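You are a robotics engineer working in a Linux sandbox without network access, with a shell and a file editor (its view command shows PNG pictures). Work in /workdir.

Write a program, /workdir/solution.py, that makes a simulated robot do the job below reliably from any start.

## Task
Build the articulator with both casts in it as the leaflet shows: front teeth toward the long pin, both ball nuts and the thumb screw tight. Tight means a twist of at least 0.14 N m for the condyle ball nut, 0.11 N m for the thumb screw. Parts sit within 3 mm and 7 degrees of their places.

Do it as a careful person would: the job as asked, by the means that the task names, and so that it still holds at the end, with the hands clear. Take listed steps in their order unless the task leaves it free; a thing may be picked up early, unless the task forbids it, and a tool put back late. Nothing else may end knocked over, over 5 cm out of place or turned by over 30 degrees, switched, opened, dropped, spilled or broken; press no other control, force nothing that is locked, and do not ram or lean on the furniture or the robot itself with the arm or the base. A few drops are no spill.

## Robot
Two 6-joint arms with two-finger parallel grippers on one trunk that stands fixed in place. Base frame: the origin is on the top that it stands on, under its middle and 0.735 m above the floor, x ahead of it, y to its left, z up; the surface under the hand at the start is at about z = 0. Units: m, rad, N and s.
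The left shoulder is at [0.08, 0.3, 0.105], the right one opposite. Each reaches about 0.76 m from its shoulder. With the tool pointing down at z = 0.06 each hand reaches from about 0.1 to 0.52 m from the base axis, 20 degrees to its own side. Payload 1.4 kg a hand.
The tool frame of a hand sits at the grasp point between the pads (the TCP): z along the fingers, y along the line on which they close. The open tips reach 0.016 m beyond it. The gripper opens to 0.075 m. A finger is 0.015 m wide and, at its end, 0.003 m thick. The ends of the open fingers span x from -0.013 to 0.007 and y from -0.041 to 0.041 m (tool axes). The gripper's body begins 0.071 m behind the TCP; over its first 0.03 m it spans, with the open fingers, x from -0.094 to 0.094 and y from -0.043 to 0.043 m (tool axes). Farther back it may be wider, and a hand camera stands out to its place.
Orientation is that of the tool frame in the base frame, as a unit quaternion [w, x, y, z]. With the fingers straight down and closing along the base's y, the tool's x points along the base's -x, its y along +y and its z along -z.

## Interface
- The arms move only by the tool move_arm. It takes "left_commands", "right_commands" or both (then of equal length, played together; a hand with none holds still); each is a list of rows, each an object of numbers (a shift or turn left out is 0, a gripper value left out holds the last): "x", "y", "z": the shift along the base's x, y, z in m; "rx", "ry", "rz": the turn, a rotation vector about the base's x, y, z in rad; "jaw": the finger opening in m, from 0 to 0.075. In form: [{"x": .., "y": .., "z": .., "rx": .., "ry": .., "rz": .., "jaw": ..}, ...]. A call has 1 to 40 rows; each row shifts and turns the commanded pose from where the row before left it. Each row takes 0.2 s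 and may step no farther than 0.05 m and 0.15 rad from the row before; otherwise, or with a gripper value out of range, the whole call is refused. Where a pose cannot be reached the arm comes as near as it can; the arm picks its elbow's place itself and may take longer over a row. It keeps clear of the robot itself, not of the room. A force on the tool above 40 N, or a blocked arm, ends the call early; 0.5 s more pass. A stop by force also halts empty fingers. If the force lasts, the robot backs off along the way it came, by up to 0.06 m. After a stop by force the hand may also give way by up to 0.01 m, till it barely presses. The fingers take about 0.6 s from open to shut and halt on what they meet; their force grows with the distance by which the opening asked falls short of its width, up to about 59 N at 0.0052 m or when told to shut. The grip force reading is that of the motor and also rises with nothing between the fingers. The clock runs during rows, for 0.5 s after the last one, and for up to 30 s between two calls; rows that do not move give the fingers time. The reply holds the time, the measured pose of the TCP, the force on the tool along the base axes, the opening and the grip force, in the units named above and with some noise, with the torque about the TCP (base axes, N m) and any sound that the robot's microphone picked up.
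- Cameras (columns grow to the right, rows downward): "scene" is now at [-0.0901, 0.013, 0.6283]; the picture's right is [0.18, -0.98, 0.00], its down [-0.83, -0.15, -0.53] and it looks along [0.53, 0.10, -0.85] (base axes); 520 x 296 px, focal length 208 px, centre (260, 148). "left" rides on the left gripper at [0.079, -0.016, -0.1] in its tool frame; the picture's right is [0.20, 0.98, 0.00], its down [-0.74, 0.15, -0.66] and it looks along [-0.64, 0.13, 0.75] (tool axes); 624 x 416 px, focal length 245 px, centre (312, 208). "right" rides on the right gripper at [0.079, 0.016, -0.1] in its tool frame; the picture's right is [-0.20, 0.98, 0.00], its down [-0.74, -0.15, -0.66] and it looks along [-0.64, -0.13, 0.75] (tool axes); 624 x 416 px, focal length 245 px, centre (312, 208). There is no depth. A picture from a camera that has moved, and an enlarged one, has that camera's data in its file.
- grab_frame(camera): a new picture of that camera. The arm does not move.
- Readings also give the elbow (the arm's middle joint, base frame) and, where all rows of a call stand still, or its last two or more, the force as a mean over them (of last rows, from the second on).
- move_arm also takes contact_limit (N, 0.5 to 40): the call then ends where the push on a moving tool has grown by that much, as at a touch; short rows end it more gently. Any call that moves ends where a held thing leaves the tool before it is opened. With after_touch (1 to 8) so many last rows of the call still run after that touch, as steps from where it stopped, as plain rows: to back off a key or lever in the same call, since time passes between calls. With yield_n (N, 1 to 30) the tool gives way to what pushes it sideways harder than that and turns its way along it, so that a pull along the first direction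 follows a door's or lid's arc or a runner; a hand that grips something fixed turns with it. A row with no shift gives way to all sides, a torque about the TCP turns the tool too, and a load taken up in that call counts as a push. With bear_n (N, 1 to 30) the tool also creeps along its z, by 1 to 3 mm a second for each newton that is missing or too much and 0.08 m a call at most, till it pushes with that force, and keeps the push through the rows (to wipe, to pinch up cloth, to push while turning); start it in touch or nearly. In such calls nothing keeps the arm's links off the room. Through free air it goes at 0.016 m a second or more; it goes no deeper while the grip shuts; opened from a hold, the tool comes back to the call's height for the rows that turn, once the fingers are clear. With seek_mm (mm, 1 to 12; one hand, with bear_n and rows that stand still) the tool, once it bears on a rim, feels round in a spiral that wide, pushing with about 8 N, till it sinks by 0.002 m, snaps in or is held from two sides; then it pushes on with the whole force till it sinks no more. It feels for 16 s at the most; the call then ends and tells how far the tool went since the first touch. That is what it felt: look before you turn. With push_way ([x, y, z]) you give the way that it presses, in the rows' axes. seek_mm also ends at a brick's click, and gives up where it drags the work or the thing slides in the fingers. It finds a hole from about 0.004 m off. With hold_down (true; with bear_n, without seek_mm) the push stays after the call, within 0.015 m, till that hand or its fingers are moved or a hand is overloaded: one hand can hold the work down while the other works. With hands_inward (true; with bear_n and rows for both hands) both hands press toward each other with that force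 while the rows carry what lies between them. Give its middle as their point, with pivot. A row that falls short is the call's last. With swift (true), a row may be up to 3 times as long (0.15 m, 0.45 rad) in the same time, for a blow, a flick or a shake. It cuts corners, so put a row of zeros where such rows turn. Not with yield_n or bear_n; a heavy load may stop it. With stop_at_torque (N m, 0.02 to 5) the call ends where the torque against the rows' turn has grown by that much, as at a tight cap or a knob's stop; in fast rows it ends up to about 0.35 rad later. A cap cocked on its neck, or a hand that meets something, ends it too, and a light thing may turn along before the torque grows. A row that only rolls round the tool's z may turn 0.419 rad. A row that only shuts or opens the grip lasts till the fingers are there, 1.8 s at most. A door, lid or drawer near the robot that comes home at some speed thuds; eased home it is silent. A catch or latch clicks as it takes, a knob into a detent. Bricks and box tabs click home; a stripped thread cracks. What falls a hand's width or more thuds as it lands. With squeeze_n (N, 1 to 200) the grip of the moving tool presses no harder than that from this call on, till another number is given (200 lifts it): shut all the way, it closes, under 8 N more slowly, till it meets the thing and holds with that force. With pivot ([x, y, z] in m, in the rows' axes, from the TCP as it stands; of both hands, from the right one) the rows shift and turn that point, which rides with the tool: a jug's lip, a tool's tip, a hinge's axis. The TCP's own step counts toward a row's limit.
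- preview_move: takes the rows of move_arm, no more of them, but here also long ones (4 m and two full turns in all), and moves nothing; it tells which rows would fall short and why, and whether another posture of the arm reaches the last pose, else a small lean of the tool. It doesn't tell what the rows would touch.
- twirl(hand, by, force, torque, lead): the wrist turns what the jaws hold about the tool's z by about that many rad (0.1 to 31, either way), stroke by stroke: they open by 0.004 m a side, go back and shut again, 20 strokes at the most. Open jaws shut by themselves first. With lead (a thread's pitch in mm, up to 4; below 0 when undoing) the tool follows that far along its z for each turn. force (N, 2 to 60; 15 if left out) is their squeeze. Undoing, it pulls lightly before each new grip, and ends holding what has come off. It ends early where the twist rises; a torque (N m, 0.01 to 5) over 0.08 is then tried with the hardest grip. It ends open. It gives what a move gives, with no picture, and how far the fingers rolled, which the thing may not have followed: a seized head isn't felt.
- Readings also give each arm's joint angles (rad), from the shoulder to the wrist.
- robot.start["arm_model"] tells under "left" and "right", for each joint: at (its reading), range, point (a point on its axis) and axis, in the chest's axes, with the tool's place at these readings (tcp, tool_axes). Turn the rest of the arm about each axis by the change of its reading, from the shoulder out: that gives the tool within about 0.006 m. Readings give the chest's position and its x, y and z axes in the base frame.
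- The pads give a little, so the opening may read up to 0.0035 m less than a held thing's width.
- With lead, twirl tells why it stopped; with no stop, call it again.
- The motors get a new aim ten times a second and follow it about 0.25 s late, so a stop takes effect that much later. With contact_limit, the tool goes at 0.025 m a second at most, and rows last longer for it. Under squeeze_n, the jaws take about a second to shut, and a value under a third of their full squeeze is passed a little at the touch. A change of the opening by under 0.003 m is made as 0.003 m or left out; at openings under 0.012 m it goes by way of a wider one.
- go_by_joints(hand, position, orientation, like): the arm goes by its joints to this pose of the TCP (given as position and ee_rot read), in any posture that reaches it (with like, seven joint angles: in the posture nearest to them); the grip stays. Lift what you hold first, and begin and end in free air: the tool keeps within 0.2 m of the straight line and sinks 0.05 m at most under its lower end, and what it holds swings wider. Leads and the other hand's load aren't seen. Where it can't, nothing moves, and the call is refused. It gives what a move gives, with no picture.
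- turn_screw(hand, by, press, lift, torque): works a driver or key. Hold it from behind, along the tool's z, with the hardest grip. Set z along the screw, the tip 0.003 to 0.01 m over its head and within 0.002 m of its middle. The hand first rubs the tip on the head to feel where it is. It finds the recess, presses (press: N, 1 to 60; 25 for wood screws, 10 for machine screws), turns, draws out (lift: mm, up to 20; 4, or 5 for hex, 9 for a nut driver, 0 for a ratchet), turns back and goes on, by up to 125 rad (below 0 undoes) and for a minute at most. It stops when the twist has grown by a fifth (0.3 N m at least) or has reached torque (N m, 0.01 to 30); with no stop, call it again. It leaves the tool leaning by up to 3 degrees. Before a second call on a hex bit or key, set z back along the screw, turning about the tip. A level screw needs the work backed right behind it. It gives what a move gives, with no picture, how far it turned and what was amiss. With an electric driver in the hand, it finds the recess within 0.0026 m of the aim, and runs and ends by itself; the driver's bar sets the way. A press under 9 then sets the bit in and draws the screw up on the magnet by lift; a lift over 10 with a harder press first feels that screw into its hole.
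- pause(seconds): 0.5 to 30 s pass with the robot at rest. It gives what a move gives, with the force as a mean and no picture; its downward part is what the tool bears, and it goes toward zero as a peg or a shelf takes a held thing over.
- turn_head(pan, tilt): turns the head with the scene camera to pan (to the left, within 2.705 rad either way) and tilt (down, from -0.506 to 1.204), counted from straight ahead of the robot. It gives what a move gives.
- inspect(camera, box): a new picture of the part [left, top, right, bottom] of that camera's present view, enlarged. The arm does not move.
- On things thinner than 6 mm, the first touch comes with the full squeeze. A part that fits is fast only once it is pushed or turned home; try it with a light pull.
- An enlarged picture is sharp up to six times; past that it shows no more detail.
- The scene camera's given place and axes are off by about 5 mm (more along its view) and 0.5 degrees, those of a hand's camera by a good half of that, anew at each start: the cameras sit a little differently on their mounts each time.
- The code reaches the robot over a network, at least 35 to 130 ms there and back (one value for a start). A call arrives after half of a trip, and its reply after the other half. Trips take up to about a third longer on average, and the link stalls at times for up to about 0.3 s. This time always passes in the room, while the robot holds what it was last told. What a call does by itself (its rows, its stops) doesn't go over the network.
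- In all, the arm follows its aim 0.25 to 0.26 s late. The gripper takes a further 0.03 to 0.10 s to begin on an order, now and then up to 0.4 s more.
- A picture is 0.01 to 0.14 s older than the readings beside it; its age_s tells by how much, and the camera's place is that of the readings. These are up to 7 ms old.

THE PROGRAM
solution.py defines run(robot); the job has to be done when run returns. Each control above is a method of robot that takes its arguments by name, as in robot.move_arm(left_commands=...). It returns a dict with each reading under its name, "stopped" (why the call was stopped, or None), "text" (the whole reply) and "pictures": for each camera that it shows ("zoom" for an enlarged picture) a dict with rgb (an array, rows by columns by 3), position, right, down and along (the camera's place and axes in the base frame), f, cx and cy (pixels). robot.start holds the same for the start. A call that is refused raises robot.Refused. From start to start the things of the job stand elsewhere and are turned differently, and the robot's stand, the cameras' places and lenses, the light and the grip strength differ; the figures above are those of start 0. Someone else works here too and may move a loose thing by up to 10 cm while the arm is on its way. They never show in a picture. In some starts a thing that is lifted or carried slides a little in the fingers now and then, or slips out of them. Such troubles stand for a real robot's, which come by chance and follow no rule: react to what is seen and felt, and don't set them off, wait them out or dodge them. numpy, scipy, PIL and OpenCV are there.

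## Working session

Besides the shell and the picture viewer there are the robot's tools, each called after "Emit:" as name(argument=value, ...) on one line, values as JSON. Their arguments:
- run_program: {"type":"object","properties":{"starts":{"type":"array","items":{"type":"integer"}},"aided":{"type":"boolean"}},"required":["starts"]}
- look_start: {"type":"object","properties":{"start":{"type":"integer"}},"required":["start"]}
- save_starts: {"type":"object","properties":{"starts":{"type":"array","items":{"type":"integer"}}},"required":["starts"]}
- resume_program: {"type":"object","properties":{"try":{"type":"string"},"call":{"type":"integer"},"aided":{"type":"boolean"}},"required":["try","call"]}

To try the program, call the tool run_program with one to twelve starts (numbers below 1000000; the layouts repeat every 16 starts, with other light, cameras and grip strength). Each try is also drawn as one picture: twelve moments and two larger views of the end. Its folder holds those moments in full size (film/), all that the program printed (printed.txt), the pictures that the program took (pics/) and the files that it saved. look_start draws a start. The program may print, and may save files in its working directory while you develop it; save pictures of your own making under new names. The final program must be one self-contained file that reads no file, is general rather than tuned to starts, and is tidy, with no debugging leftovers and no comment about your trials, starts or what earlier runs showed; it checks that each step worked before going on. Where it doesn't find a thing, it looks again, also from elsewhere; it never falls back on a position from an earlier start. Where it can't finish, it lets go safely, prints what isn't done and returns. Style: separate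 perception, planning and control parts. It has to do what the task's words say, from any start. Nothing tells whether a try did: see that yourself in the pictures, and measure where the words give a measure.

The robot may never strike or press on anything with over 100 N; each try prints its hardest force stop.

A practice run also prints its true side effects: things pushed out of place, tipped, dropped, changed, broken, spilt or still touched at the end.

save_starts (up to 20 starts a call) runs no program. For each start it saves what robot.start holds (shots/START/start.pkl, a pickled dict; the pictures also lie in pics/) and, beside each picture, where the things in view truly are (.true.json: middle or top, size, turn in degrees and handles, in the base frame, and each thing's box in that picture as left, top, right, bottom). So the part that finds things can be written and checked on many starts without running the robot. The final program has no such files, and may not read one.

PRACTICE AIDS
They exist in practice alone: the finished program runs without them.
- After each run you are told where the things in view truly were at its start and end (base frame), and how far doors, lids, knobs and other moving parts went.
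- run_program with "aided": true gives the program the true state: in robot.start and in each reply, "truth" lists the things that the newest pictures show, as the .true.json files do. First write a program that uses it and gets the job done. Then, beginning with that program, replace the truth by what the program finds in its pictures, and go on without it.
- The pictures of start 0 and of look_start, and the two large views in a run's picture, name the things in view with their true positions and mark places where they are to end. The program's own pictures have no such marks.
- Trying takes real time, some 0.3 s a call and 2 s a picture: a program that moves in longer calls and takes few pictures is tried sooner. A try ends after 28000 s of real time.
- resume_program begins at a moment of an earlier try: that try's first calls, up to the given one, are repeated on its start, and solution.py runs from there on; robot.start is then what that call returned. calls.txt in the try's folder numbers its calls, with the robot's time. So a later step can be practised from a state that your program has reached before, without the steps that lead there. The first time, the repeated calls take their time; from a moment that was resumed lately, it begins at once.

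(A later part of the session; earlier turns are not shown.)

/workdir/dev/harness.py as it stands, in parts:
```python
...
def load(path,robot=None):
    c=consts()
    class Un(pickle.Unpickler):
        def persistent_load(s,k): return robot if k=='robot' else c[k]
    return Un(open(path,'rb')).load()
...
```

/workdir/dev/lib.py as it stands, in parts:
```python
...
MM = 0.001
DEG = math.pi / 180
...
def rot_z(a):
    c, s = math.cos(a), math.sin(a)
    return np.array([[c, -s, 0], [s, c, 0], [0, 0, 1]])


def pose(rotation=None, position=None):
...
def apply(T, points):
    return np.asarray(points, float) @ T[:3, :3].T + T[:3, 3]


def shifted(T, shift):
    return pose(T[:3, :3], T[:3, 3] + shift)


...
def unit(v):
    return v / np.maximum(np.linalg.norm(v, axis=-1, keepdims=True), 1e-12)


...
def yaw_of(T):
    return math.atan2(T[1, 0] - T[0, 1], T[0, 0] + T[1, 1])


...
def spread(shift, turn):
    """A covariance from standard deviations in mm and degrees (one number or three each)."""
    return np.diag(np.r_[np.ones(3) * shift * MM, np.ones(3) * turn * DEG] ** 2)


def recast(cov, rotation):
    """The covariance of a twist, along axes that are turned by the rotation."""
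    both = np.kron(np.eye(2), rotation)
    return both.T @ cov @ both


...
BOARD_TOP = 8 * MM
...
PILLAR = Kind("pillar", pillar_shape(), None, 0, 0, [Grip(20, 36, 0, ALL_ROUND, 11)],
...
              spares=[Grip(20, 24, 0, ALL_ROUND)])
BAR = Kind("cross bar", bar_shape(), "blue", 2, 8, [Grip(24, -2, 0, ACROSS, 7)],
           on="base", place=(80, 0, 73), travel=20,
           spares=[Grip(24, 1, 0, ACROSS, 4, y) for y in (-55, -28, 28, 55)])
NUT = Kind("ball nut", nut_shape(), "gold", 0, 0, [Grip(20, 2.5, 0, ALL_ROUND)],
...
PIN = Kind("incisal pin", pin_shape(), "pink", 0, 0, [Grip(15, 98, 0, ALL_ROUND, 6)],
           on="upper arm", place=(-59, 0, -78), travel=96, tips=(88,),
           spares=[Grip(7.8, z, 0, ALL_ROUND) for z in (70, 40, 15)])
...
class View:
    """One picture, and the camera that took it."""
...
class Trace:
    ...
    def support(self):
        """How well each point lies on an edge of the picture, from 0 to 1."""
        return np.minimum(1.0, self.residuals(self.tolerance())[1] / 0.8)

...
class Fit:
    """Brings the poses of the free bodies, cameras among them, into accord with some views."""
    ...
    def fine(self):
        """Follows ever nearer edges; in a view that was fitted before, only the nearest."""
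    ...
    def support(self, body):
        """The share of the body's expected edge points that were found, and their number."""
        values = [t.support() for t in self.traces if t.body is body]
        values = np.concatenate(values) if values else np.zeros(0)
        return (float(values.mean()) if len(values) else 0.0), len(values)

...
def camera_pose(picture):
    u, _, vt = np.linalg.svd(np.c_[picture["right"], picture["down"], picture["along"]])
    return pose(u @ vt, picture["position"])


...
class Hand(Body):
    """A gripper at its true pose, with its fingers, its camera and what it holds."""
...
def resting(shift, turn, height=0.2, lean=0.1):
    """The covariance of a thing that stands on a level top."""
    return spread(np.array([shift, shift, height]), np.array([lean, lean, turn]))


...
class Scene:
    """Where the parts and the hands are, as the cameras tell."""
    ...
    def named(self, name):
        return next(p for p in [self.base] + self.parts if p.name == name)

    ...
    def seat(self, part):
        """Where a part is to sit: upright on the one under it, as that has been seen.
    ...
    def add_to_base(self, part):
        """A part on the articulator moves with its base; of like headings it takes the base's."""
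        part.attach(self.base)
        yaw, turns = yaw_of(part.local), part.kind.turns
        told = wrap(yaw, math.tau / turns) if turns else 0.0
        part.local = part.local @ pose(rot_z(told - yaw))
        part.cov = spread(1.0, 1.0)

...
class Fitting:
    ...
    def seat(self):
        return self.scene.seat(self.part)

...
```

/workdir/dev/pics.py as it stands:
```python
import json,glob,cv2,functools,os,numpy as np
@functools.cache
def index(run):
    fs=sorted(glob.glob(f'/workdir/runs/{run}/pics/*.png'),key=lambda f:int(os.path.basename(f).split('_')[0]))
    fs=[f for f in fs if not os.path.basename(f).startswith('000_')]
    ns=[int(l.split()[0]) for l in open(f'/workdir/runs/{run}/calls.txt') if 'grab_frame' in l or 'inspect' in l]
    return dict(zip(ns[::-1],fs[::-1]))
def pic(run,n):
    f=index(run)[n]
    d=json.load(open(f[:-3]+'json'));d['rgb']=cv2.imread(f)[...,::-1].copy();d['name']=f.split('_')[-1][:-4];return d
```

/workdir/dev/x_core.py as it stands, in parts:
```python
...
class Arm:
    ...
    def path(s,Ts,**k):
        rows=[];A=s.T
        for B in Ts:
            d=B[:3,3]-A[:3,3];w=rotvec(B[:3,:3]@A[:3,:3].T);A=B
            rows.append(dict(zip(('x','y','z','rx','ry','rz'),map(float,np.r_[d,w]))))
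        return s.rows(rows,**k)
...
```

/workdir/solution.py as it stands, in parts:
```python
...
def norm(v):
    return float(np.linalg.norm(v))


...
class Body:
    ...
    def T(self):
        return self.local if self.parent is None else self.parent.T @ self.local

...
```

```bash
cd /workdir/dev; export OMP_NUM_THREADS=1; cat > /tmp/chk.py <<'E'
import numpy as np
# mm: pillar, pillar, bar, table, lower cast, wax, upper cast, upper plate, upper arm, pin, nut, nut, screw ; turns: bar, lower cast, wax, upper cast, upper plate, upper arm
R={98:([445,86,426,-22,435,33,298,56,354,46,355,46,354,46,356,46,364,45,298,57,444,87,425,-21,356,46],[80,-101,-101,-102,-103,-100]),
99:([375,216,393,106,384,162,247,140,302,147,303,148,303,149,305,149,312,151,246,140,375,215,392,107,305,149],[99,-82,-83,-84,-85,-82]),
100:([374,262,398,155,386,209,249,178,305,191,305,192,305,192,307,193,315,194,249,179,373,262,397,155,307,193],[103,-79,-80,-81,-81,-78]),
101:([402,183,404,73,403,128,264,125,321,126,321,127,320,127,322,127,330,127,264,126,401,183,404,73,322,127],[91,-91,-91,-93,-93,-90]),
102:([397,198,413,89,404,144,267,123,323,132,324,133,324,133,326,133,333,134,267,125,397,198,413,89,326,133],[98,-83,-84,-85,-86,-82]),
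103:([443,61,423,-47,432,7,296,33,353,22,353,22,352,22,354,22,362,21,295,34,443,61,423,-47,354,22],[79,-102,-102,-103,-104,-101]),
104:([408,164,407,54,407,109,268,109,326,109,326,110,325,110,327,111,335,110,268,111,408,164,407,54,327,111],[90,-92,-92,-93,-94,-91]),
105:([416,114,397,5,406,60,269,85,325,74,326,75,326,75,328,75,335,74,269,86,416,114,396,6,328,75],[79,-101,-102,-104,-105,-101]),
106:([364,242,387,134,375,188,239,159,295,172,296,172,295,172,297,173,305,174,239,161,364,242,387,134,297,173],[102,-77,-79,-81,-82,-79]),
107:([401,214,408,104,405,159,265,150,323,154,323,154,323,154,325,154,332,155,265,151,400,214,408,104,325,154],[94,-87,-87,-89,-90,-87]),
108:([417,193,427,83,422,139,283,125,339,131,340,132,340,132,342,133,350,133,282,128,417,193,426,83,342,133],[95,-86,-87,-88,-89,-86]),
109:([409,196,424,87,416,142,278,123,335,130,335,131,334,131,336,132,344,133,278,124,409,196,423,87,336,132],[97,-84,-85,-86,-87,-83])}
names='pillar pillar bar table lcast wax ucast uplate uarm pin nut nut screw'.split()
A=[];T=[]
for s,(p,t) in R.items():
    p=np.reshape(p,(-1,2)).astype(float);o=p[:2].mean(0);x=o-p[3];x/=np.linalg.norm(x);a=np.degrees(np.arctan2(x[1],x[0]))
    A.append((p-o)@np.c_[x,[-x[1],x[0]]]);T.append((np.array(t)+90-a+90)%180-90)
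A=np.array(A);np.set_printoptions(precision=1,suppress=True)
for i,n in enumerate(names): print(f'{n:7} along {A[:,i,0].min():7.1f}..{A[:,i,0].max():7.1f}  across {A[:,i,1].min():6.1f}..{A[:,i,1].max():6.1f}')
print('largest turn off the frame',np.abs(T).max(0))
E
python3 /tmp/chk.py; cd /workdir; grep -l "Not done\|Stopped" runs/036_*/printed.txt; cmp solution.py runs/036_start98/solution.py && echo "final file = tested file"; grep -n -E "open\(|pickle|imwrite|truth|start [0-9]|TODO|debug" solution.py; grep -n "print(" solution.py; sed -n 1,32p solution.py
python3 - <<'E'
from PIL import Image
W=Image.new('RGB',(4*400,3*400))
for k,s in enumerate(range(98,110)):
    import glob
    f=sorted(glob.glob(f'/workdir/runs/036_start{s}/pics/*_zoom.png'),key=lambda f:int(f.split('/')[-1].split('_')[0]))[-1]
    im=Image.open(f).convert('RGB');w,h=im.size;m=min(w,h);im=im.crop(((w-m)//2,(h-m)//2,(w+m)//2,(h+m)//2)).resize((400,400));W.paste(im,(k%4*400,k//4*400))
W.save('/tmp/ends.jpg')
E
```

```text
pillar  along    -0.6..    0.5  across   54.8..  55.7
pillar  along    -0.5..    0.6  across  -55.7.. -54.8
bar     along    -1.0..    0.5  across   -0.2..   1.0
table   along  -140.4.. -138.6  across   -0.0..   0.0
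lcast   along   -83.3..  -81.4  across   -1.4..   1.1
wax     along   -82.6..  -81.1  across   -0.6..   1.7
ucast   along   -83.2..  -81.7  across   -0.4..   1.7
uplate  along   -81.0..  -79.7  across    0.0..   2.5
uarm    along   -73.0..  -71.9  across    0.5..   1.7
pin     along  -140.6.. -139.0  across    0.2..   3.1
nut     along    -1.1..    0.5  across   54.7..  55.6
nut     along    -1.2..    0.2  across  -55.2.. -54.0
screw   along   -81.0..  -79.7  across    0.0..   2.5
largest turn off the frame [0.6 2.2 2.6 4.2 4.6 1.3]
final file = tested file
2812:                print(f"Trying again: {mishap}.")
2838:                print(f"Not done: the {part.name} is not in its place.")
2840:                print(f"Not done: the {part.name} is not tight.")
2849:        print(f"Stopped: {reason}.")
"""Builds the dental articulator of the leaflet, with both casts in it.

The file has five parts: geometry, the shapes of the parts, perception, planning and control.
The job itself, step by step, stands at the end.  Lengths are in metres, except in the shape
tables, which are in millimetres.
"""
import contextlib
import functools
import itertools
import math

import cv2
import numpy as np
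from scipy.linalg import block_diag
from scipy.spatial import ConvexHull
from scipy.spatial.distance import cdist
from scipy.spatial.transform import Rotation

cv2.setNumThreads(1)

# =============================================================================================
# Geometry
# =============================================================================================

MM = 0.001
DEG = math.pi / 180
UP = np.array([0.0, 0.0, 1.0])
DOWN = np.diag([-1.0, 1.0, -1.0])


def rot(vector):
    return cv2.Rodrigues(np.asarray(vector, float))[0]
```

View /tmp/ends.jpg

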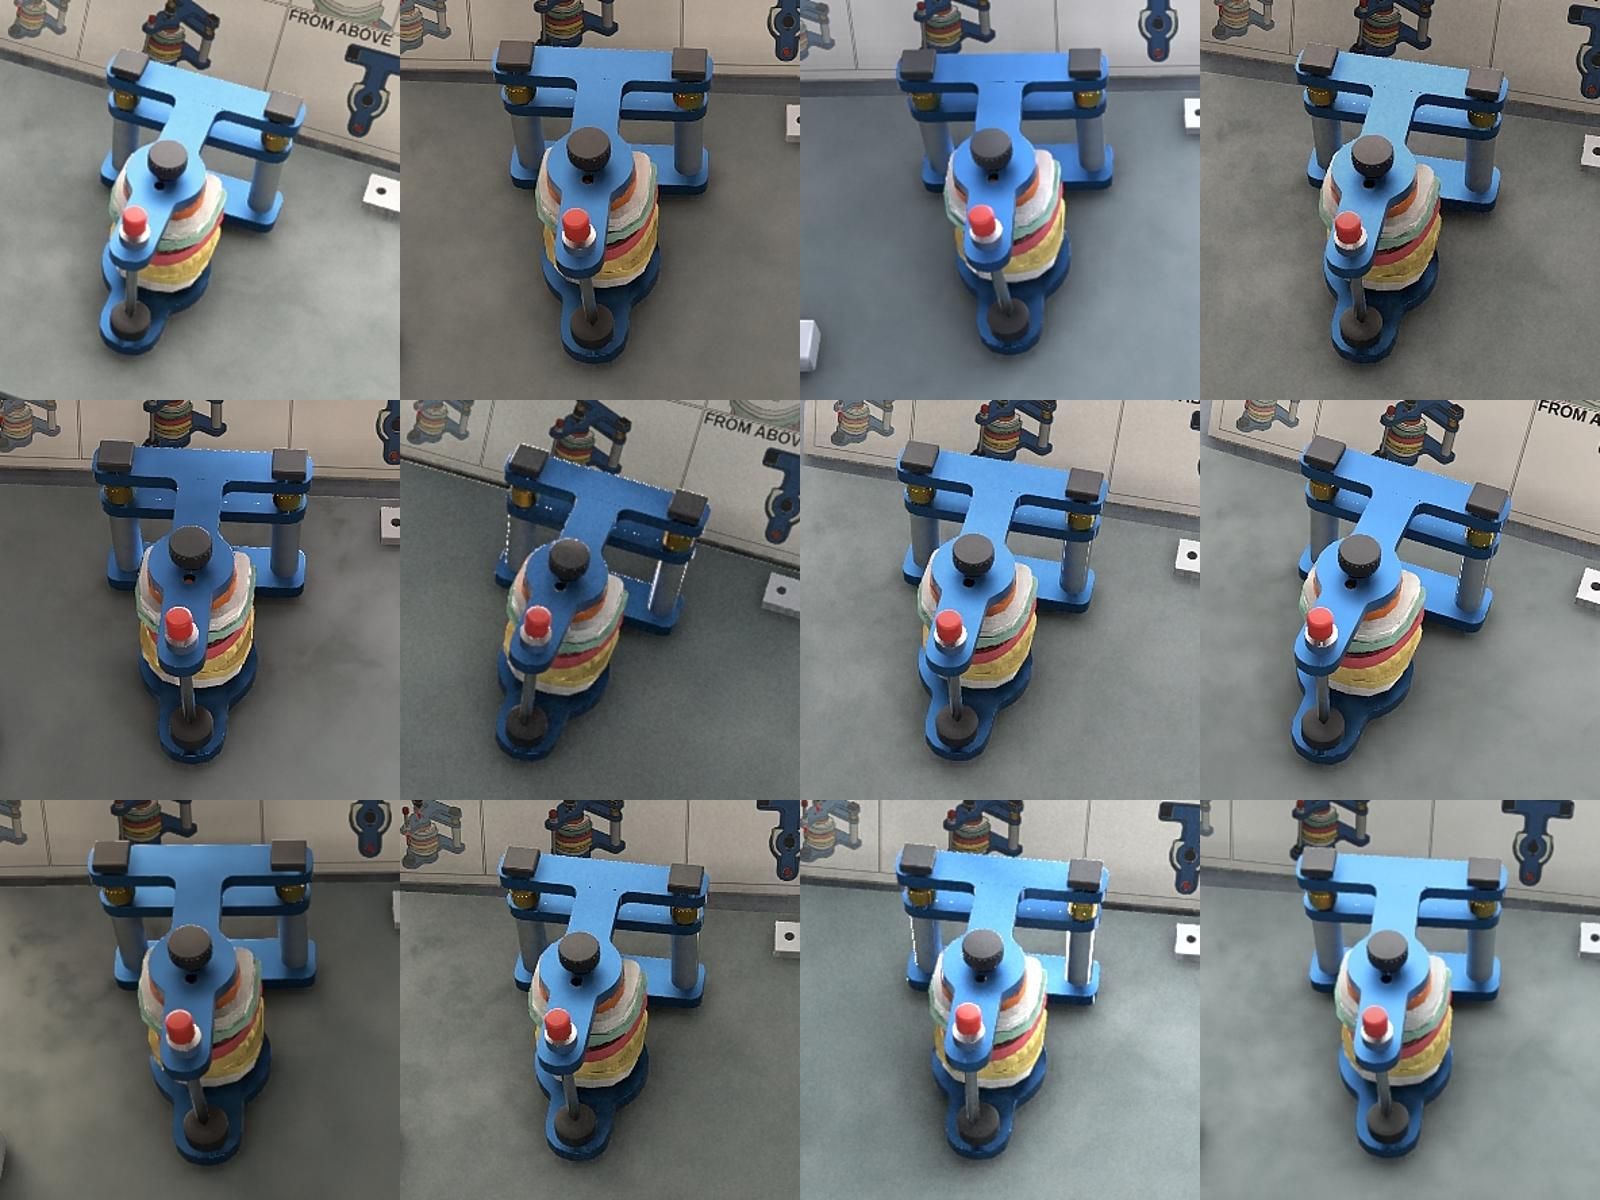

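```bash
cd /workdir/dev; grep -n "def review" -A22 src/g_scene.py; grep -n "def overview" -A22 src/g_scene.py; grep -n "def look" -A48 src/g_scene.py; grep -n "def add_to_base" -A14 src/g_scene.py; grep -n "def seat" -A14 src/g_scene.py; grep -n "def is_seated" -A22 src/g_scene.py; grep -n "def __init__" -A26 src/g_scene.py; grep -n "def calibrate" -A14 src/g_scene.py; grep -n "def rel" -A6 harness.py; grep -n "def upper_arm_shape" -A16 src/c_parts.py; grep -n "def pin_shape" -A8 src/c_parts.py; grep -n "^BASE\|^TABLE\|^PILLAR =\|^NUT\|^BAR" -A2 src/c_parts.py; grep -n "^class Part" -A40 src/g_scene.py
```

```text
433:    def review(self):
434-        """Checks all that is on the articulator by the scene camera, once the hands are clear."""
435-        built = [self.base] + self.riders(self.base)
436-        for part in built:
437-            part.loosen(0.5 if part.kind.turns else 1.5, 0.3)
438-        view = self.close_up("scene", self.whole, np.concatenate([p.cloud() for p in built]), 6.0)
439-        fit = Fit([view], built, self.things() + self.robot_parts(), built + [self.head]).fine()
440-        for part in built:
441-            share, count = fit.support(part)
442-            part.pose_known &= share > self.MISSED or count < 25
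443-
444-    def is_hidden(self, view, part):
445-        return len(Trace(view, part, self.all_but(part))) < 25
446-
447-    def confirms(self, fit, part):
448-        share, _ = fit.verdicts.get(part, (0, 0))
449-        return fit.trusted and share >= self.CONFIRMED * part.kind.clarity
450-
451-    def take_up(self, hand, part, grip):
452-        """The closing fingers have centred the part between them and squared it to their pads."""
453-        at_home = part.home is not None and norm((part.home - part.T)[:3, 3]) < 10 * MM
454-        if at_home and not part.handled:
455-            part.home = upright(part.T)
127:    def overview(self, points, zoom=4):
128-        """A view by the scene camera of the region round the points, stitched from enlargements."""
129-        whole = self.robot.grab_frame(camera="scene")["pictures"]["scene"]
130-        self.head.parent.local = camera_pose(whole)
131-        self.whole = View(whole, self.head)
132-        size = self.whole.size
133-        pixels = np.clip(self.whole.project(points)[0], 0, size)
134-        tile = size // zoom
135-        count = np.maximum(1, np.ceil(np.ptp(pixels, axis=0) / tile).astype(int))
136-        middle = (pixels.min(0) + pixels.max(0)) / 2
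137-        corner = np.clip(middle - count * tile / 2, 0, size - count * tile).astype(int)
138-        boxes = [np.r_[corner + tile * [i, j], corner + tile * [i + 1, j + 1]].tolist()
139-                 for i in range(count[0]) for j in range(count[1])]
140-        tiles = [self.robot.inspect(camera="scene", box=box)["pictures"]["zoom"] for box in boxes]
141-        return View(stitched(whole, tiles), self.head)
142-
143-    def all_but(self, part):
144-        return [p for p in self.things() if p is not part] + self.robot_parts()
145-
146-    def riders(self, part):
147-        return [p for p in self.parts if p.parent is part]
148-
149-    def is_possible(self, part, T):
391:    def look(self, hand, part=None, detail=None, overhead=False):
392-        """Brings the hand and all that its camera shows up to date.
393-
394-        Of the part, or of the points that `detail` gives, an enlarged picture is taken too, and
395-        with `overhead` one more by the scene camera, which sees them from another side.
396-        """
397-        picture = self.robot.grab_frame(camera=hand.side)["pictures"][hand.side]
398-        hand.set_reading(camera_pose(picture) @ inverse(hand.stated_mount))
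399-        view = View(picture, hand.camera)
400-        fit, base = self.locate(hand, view), self.base
401-        if fit.support(base)[1] >= 60 and fit.evidence(base) < 0.7 and self.catch_up(fit, base):
402-            fit.undo()
403-            fit = self.locate(hand, view)
404-        if part in self.things():
405-            points = (detail or part.cloud)()
406-            fit.views.append(self.close_up(hand.side, view, points, 4.0))
407-            if not self.is_hidden(fit.views[-1], part):
408-                self.catch_up(fit, part)
409-            if overhead:
410-                fit.views.append(self.close_up("scene", self.whole, points, 6.0))
411-            fit.fine()
412-        self.take_in(fit, hand)
413-        return fit
414-
415-    def take_in(self, fit, hand):
416-        """Keeps what a fit has shown clearly and takes back the rest; notes what is gone."""
417-        fit.trusted = self.anchoring(fit, hand) > 0.5
418-        fit.verdicts = {thing: fit.support(thing) for thing in self.things()}
419-        for body, (before, _) in zip(fit.free, fit.prior):
420-            share, count = fit.verdicts.get(body, (1.0, math.inf))
421-            if not ((fit.trusted or body is hand.load) and share > self.MISSED and count >= 12):
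422-                body.local = before
423-                if fit.trusted and count >= 25 and body.parent is None:
424-                    body.pose_known = body is self.base and count < 150
425-            elif body is hand:
426-                body.cov = fit.cov_of(body)
427-            elif body in fit.verdicts:
428-                body.cov = fit.cov_of(body)
429-                body.loosen(*((0.15, 0.08) if body.parent is None else (0.04, 0.04)))
430-        if fit.trusted:
431-            hand.deviation.learn(hand.read, hand.T, recast(hand.cov, hand.T[:3, :3].T))
432-
433-    def review(self):
434-        """Checks all that is on the articulator by the scene camera, once the hands are clear."""
435-        built = [self.base] + self.riders(self.base)
436-        for part in built:
437-            part.loosen(0.5 if part.kind.turns else 1.5, 0.3)
438-        view = self.close_up("scene", self.whole, np.concatenate([p.cloud() for p in built]), 6.0)
439-        fit = Fit([view], built, self.things() + self.robot_parts(), built + [self.head]).fine()
465:    def add_to_base(self, part):
466-        """A part on the articulator moves with its base; of like headings it takes the base's."""
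467-        part.attach(self.base)
468-        yaw, turns = yaw_of(part.local), part.kind.turns
469-        told = wrap(yaw, math.tau / turns) if turns else 0.0
470-        part.local = part.local @ pose(rot_z(told - yaw))
471-        part.cov = spread(1.0, 1.0)
472-
473-    def lose(self, part):
474-        for hand in self.hands:
475-            if hand.load is part:
476-                hand.load = None
477-        part.attach(None)
478-        part.pose_known = False
93:    def seat(self, part):
94-        """Where a part is to sit: upright on the one under it, as that has been seen.
95-
96-        The upper arm has to come over the balls as well, which stand on the base.
97-        """
98-        T, base = upright(self.named(part.kind.on).T) @ pose(None, part.place), upright(self.base.T)
99-        if part.kind is UPPER_ARM:
100-            return pose(base[:3, :3], np.r_[(T + base)[:2, 3] / 2, T[2, 3]])
101-        return T
102-
103-    def height(self, part):
104-        return part.position[2] - self.seat(part)[2, 3]
105-
106-    def is_seated(self, part):
107-        """Whether the part was last seen in its place; one that isn't tight yet, on its thread."""
106:    def is_seated(self, part):
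107-        """Whether the part was last seen in its place; one that isn't tight yet, on its thread."""
108-        if not part.pose_known or part.parent is not self.base:
109-            return False
110-        middle = pose(None, max(part.shape.middle[2], part.kind.grips[0].z) * UP)
111-        miss = difference(self.seat(part) @ middle, part.T @ middle)
112-        top = part.kind.thread + 1.7 * MM if part.kind.thread and not part.tight else 2.2 * MM
113-        return (norm(miss[:2]) < 2.7 * MM and -2.5 * MM < miss[2] < top
114-                and norm(miss[3:6 if part.kind.turns else 5]) < 5.5 * DEG)
115-
116-    def close_up(self, name, view, points, most=5.0):
117-        """An enlarged view of that part of a camera's picture which holds the points."""
118-        pixels = np.clip(view.project(points)[0], 0, view.size)
119-        zoom = np.clip((view.size / (np.ptp(pixels, axis=0) + 16)).min(), 1.5, most)
120-        half = view.size / zoom / 2
121-        middle = np.clip((pixels.min(0) + pixels.max(0)) / 2, half, view.size - half)
122-        box = np.r_[middle - half, middle + half].round().astype(int).tolist()
123-        return View(self.robot.inspect(camera=name, box=box)["pictures"]["zoom"], view.camera)
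124-
125-    # ---- finding things
126-
127-    def overview(self, points, zoom=4):
128-        """A view by the scene camera of the region round the points, stitched from enlargements."""
10:    def __init__(self, kind, side=1):
11-        super().__init__(kind.name, kind.shape)
12-        self.kind = kind
13-        self.place = kind.place * [1, side, 1]
14-        self.pose_known = self.handled = self.tight = False
15-        self.home = None
16-
17-    @property
18-    def middle(self):
19-        return apply(self.T, self.shape.middle)
20-
21-    def cloud(self):
22-        return apply(self.T, self.shape.cloud)
23-
24-    def reverse(self):
25-        """Takes the other end of a part whose ends are alike as its top."""
26-        self.local = self.local @ turned(np.eye(4), [0, math.pi, 0], self.shape.middle)
27-
28-    def stand_in(self, twin):
29-        """Changes roles with a like part."""
30-        for name in ("local", "cov", "home", "handled"):
31-            vars(self)[name], vars(twin)[name] = vars(twin)[name], vars(self)[name]
32-
33-    def doubt(self, cov):
34-        """Allows for a change of the pose, given along the base's axes."""
35-        self.cov = self.cov + recast(cov, self.T[:3, :3])
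36-
--
56:    def __init__(self, robot, hands):
57-        self.robot, self.hands = robot, hands
58-        self.board = Body("board", BOARD)
59-        self.leaflet = Body("leaflet", LEAFLET, parent=self.board)
60-        self.holder = Part(HOLDER)
61-        self.base = Part(BASE)
62-        self.parts = [Part(kind, side) for kind, side in (
63-            (PILLAR, -1), (PILLAR, 1), (BAR, 1), (NUT, -1), (NUT, 1), (TABLE, 1), (LOWER_PLATE, 1),
64-            (LOWER_CAST, 1), (WAX, 1), (UPPER_CAST, 1), (UPPER_PLATE, 1), (UPPER_ARM, 1), (PIN, 1),
65-            (SCREW, 1))]
66-        self.head = Camera(np.eye(4), spread(5, 0.5), Body("head"))
67-        self.whole = None
68-
69-    def named(self, name):
70-        return next(p for p in [self.base] + self.parts if p.name == name)
71-
72-    def things(self):
73-        return [p for p in [self.base, self.holder] + self.parts
74-                if p.pose_known and (self.base.pose_known or p.parent is not self.base)]
75-
76-    def solid_things(self):
77-        """The things to keep clear of: the articulator counts even while it is lost from sight."""
78-        known = self.things()
79-        return known + [p for p in [self.base] + self.riders(self.base) if p not in known]
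80-
81-    def other(self, hand):
82-        return next(h for h in self.hands if h is not hand)
319:    def calibrate(self, hand, picture):
320-        """Finds how a hand's camera sits on its mount, from a picture of its own fingers."""
321-        fit = Fit([View(picture, hand.camera)], hand.fingers, hand.fingers, [hand.camera]).run()
322-        if min(fit.support(f)[0] for f in hand.fingers) < self.CONFIRMED:
323-            fit.undo()
324-
325-    def anchoring(self, fit, hand):
326-        """How well the standing things agree with the pictures, if need be without one of them."""
327-        share, count = np.array([fit.support(t) for t in self.things() + [self.board]
328-                                 if t is not hand.load]).T
329-        count[-1] *= 0.3
330-        without = (share @ count - share * count) / (count.sum() - count + 60)
331-        return max(share @ count / (count.sum() + 25), without.max())
332-
333-    def locate(self, hand, view):
61:def rel(part):
62-    S=G.job.scene;seat=S.seat(part);d=difference(seat,part.T);R=seat[:3,:3]
63-    lean=np.cross(UP,part.T[:3,2])@R
64-    return np.r_[d[:3]@R*1e3,lean[:2]*57.3,wrap(yaw_of(part.T)-yaw_of(seat),math.pi)*57.3 if part.kind.turns else 0]
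65-def install():
66-    take=Scene.take_in
67-    def safe(S,fit,hand):
94:def upper_arm_shape():
95-    plate = mirrored([(92.8, 62.1), (92, 64.6), (90, 67.8), (85.3, 69.9), (74.7, 69.9),
96-                      (70.4, 68.4), (67.9, 65.1), (66.9, 61.8), (66.9, 20), (65.4, 17.6),
97-                      (63.2, 15.3), (59.6, 14), (25, 14), (21.8, 15.2), (14.6, 21.5), (8, 24.7),
98-                      (0, 26), (-8, 24.7), (-14.6, 21.5), (-21.8, 15.2), (-25.3, 14),
99-                      (-64.2, 13.8), (-69.9, 12.5), (-73.6, 9.4), (-75.6, 6.5), (-77, 0)])
100-    blocks = [rectangle(67, 93, -69, 69), rectangle(-73, 67, -14, 14), circle(25.7, sides=12)]
101-    solids = [prism(plate, 0, 9.9, "blue", blocks=blocks), hole(4.2, -59, 0, 17.8, "none"),
102-              lathe([(9.5, 9.9), (9.5, 17.8)], "none", -59, unused=(0,))]
103-    solids += [hole(3.45, x, 0, 9.9, "blue") for x in (13, 0, -13)]
104-    solids += [prism(rectangle(70, 90, y - 10.5, y + 10.5), 11, 16.6, "none", unused=(0,))
105-               for y in (55, -55)]
106-    return Shape(*solids)
107-
108-
109-def pin_shape():
110-    return Shape(lathe([(1.4, 0), (3.9, 8), (3.9, 98.3)], "none", unused=(0, 1, 2)),
109:def pin_shape():
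110-    return Shape(lathe([(1.4, 0), (3.9, 8), (3.9, 98.3)], "none", unused=(0, 1, 2)),
111-                 lathe([(7.4, 98.3), (7.4, 109), (6.8, 110.4), (5.4, 111)], "pink"))
112-
113-
114-def screw_shape():
115-    return Shape(lathe([(12.3, 22.7), (12.3, 33.6)], "dark"),
116-                 lathe([(8.3, 16.8), (8.3, 22.7)], "dark", unused=(1,)),
117-                 lathe([(2.9, 0.5), (2.9, 16.8)], "none", unused=(0, 1)))
215:BASE = Kind("base", base_shape(), "blue",
216-            tops=[(-50, 0, 14), (0, 0, 14), (45, 0, 14), (80, -30, 14), (80, 30, 14)])
217:PILLAR = Kind("pillar", pillar_shape(), None, 0, 0, [Grip(20, 36, 0, ALL_ROUND, 11)],
218-              on="base", place=(80, 55, 14), travel=79, clarity=0.9, tips=(0, 90),
219-              spares=[Grip(20, 24, 0, ALL_ROUND)])
220:BAR = Kind("cross bar", bar_shape(), "blue", 2, 8, [Grip(24, -2, 0, ACROSS, 7)],
221-           on="base", place=(80, 0, 73), travel=20,
222-           spares=[Grip(24, 1, 0, ACROSS, 4, y) for y in (-55, -28, 28, 55)])
223:NUT = Kind("ball nut", nut_shape(), "gold", 0, 0, [Grip(20, 2.5, 0, ALL_ROUND)],
224-           on="base", place=(80, 55, 83), travel=10, thread=6.6, torque=0.14, tips=(0, 90, 110))
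225:TABLE = Kind("incisal table", table_shape(), None, 0, 0, [Grip(28, 2, 0, ALL_ROUND)],
226-             on="base", place=(-59, 0, 14.7), travel=7, tips=(0, 90))
227-LOWER_PLATE = Kind("lower plate", lower_plate_shape(), None, 2, 0,
3:class Part(Body):
4-    """One part of the kit.
5-
6-    `pose_known` tells whether the latest clear view showed it there; `home` is where it was laid
7-    out for the work.
8-    """
9-
10-    def __init__(self, kind, side=1):
11-        super().__init__(kind.name, kind.shape)
12-        self.kind = kind
13-        self.place = kind.place * [1, side, 1]
14-        self.pose_known = self.handled = self.tight = False
15-        self.home = None
16-
17-    @property
18-    def middle(self):
19-        return apply(self.T, self.shape.middle)
20-
21-    def cloud(self):
22-        return apply(self.T, self.shape.cloud)
23-
24-    def reverse(self):
25-        """Takes the other end of a part whose ends are alike as its top."""
26-        self.local = self.local @ turned(np.eye(4), [0, math.pi, 0], self.shape.middle)
27-
28-    def stand_in(self, twin):
29-        """Changes roles with a like part."""
30-        for name in ("local", "cov", "home", "handled"):
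31-            vars(self)[name], vars(twin)[name] = vars(twin)[name], vars(self)[name]
32-
33-    def doubt(self, cov):
34-        """Allows for a change of the pose, given along the base's axes."""
35-        self.cov = self.cov + recast(cov, self.T[:3, :3])
36-
37-    def loosen(self, shift, turn):
38-        """Allows for a slide by so many mm and degrees: between the pads, or on what bears it."""
39-        if isinstance(self.parent, Hand):
40-            slide = spread(shift * np.array([1, 0.2, 1]), turn * np.array([0.2, 1, 0.2]))
41-            self.cov = self.cov + carried(slide, self.local)
42-        elif self.kind is BASE:
43-            self.doubt(resting(shift, turn, 0.01, 0.01))
```

```bash
cd /workdir/dev; export OMP_NUM_THREADS=1 OPENBLAS_NUM_THREADS=1; cat > endfit.py <<'E'
import sys,pickle,json,io,contextlib;sys.path.insert(0,'/workdir/dev')
from lib import *
from pics import index,pic
with contextlib.redirect_stdout(io.StringIO()):
    g={};exec(open('/tmp/chk.py').read(),g)
np.set_printoptions(precision=1,suppress=True,linewidth=200)
for s,(p,t) in g['R'].items():
    run=f'036_start{s}';st=pickle.load(open(f'/workdir/shots/{s}/start.pkl','rb'))
    S=Scene(None,[Hand(x,st) for x in('left','right')])
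    p=np.reshape(p,(-1,2))*MM;o=p[:2].mean(0);x=unit(o-p[3])
    S.base.local=pose(rot_z(math.atan2(x[1],x[0])),np.r_[o-80*MM*x,BOARD_TOP]);S.base.pose_known=True
    for q in S.parts:
        q.local=S.seat(q);q.pose_known=True;S.add_to_base(q)
    P=pic(run,max(index(run)));S.head.parent.local=camera_pose(P);v=View(P,S.head)
    built=[S.base]+S.parts
    best=None;B=S.base.local.copy()
    for dx,dy in itertools.product((0,-7,7),repeat=2):
        S.base.local=shifted(B,np.array([dx,dy,0])*MM);S.base.cov=spread(4,1)
        f=Fit([v],built,built,[S.base]).run();sc=sum(np.prod(f.support(b)) for b in built)
        if best is None or sc>best[0]: best=(sc,S.base.local.copy())
    S.base.local=best[1];S.base.cov=spread(2,.5)
    for k in range(2):
        for q in S.parts: q.cov=recast(resting(*((.3,.3) if q.kind in(PILLAR,BAR,NUT) else (1.5,2.5)),.1,.6 if q.kind is PIN else .1),q.T[:3,:3])
        f=Fit([v],built,built,built).run().fine()
    def y(n,pt=None): 
        q=S.named(n);return apply(q.local,q.shape.middle*[0,0,1] if pt is None else np.array(pt)*MM)[1]/MM
    print(s,'across: table %.1f pin %.1f collar %.1f arm middle %.1f hinge %.1f screw %.1f uplate %.1f ucast %.1f | arm yaw %.1f | support base %.2f pin %.2f'%(y('incisal table'),y('incisal pin'),y('upper arm',[-59,0,10]),y('upper arm',[8,0,5]),y('upper arm',[80,0,5]),y('thumb screw'),y('upper plate'),y('upper cast'),yaw_of(S.named('upper arm').local)/DEG,f.support(S.base)[0],f.support(S.named('incisal pin'))[0]),flush=True)
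E
timeout 280 python3 endfit.py
```

```text
98 across: table -0.2 pin 1.1 collar 0.9 arm middle 0.2 hinge -0.5 screw -0.1 uplate 0.3 ucast -0.4 | arm yaw -0.6 | support base 0.89 pin 0.97
99 across: table 0.5 pin 1.3 collar 1.8 arm middle 1.0 hinge 0.0 screw 0.8 uplate 1.0 ucast 0.5 | arm yaw -0.8 | support base 0.95 pin 0.98
100 across: table -0.4 pin 1.3 collar 1.9 arm middle 1.1 hinge 0.1 screw 1.2 uplate 1.8 ucast 1.0 | arm yaw -0.8 | support base 0.94 pin 0.97
101 across: table 0.7 pin 1.4 collar 2.0 arm middle 1.0 hinge 0.1 screw 1.1 uplate 1.4 ucast 0.9 | arm yaw -0.8 | support base 0.99 pin 0.98
102 across: table -0.2 pin 1.4 collar 1.7 arm middle 0.9 hinge 0.0 screw 0.8 uplate 1.2 ucast 0.5 | arm yaw -0.7 | support base 0.97 pin 0.97
103 across: table 0.2 pin 2.5 collar 1.8 arm middle 1.2 hinge 0.6 screw 1.1 uplate 1.3 ucast 0.6 | arm yaw -0.5 | support base 0.96 pin 0.94
104 across: table -0.3 pin 1.2 collar 2.1 arm middle 1.3 hinge 0.5 screw 1.4 uplate 1.8 ucast 1.2 | arm yaw -0.6 | support base 0.96 pin 0.98
105 across: table 0.1 pin 1.3 collar 1.9 arm middle 1.2 hinge 0.3 screw 1.2 uplate 1.5 ucast 0.9 | arm yaw -0.7 | support base 0.98 pin 0.97
106 across: table -0.1 pin 2.1 collar 2.5 arm middle 1.5 hinge 0.4 screw 1.4 uplate 1.6 ucast 1.5 | arm yaw -0.9 | support base 0.98 pin 0.99
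107 across: table 0.7 pin 1.3 collar 1.8 arm middle 0.9 hinge -0.1 screw 0.9 uplate 1.0 ucast 0.6 | arm yaw -0.8 | support base 0.96 pin 0.98
108 across: table -0.7 pin 2.5 collar 2.2 arm middle 1.2 hinge 0.2 screw 1.3 uplate 1.6 ucast 0.9 | arm yaw -0.8 | support base 0.94 pin 0.98
109 across: table -0.4 pin 1.4 collar 2.1 arm middle 1.2 hinge 0.1 screw 1.1 uplate 1.4 ucast 0.8 | arm yaw -0.8 | support base 0.96 pin 0.97
```

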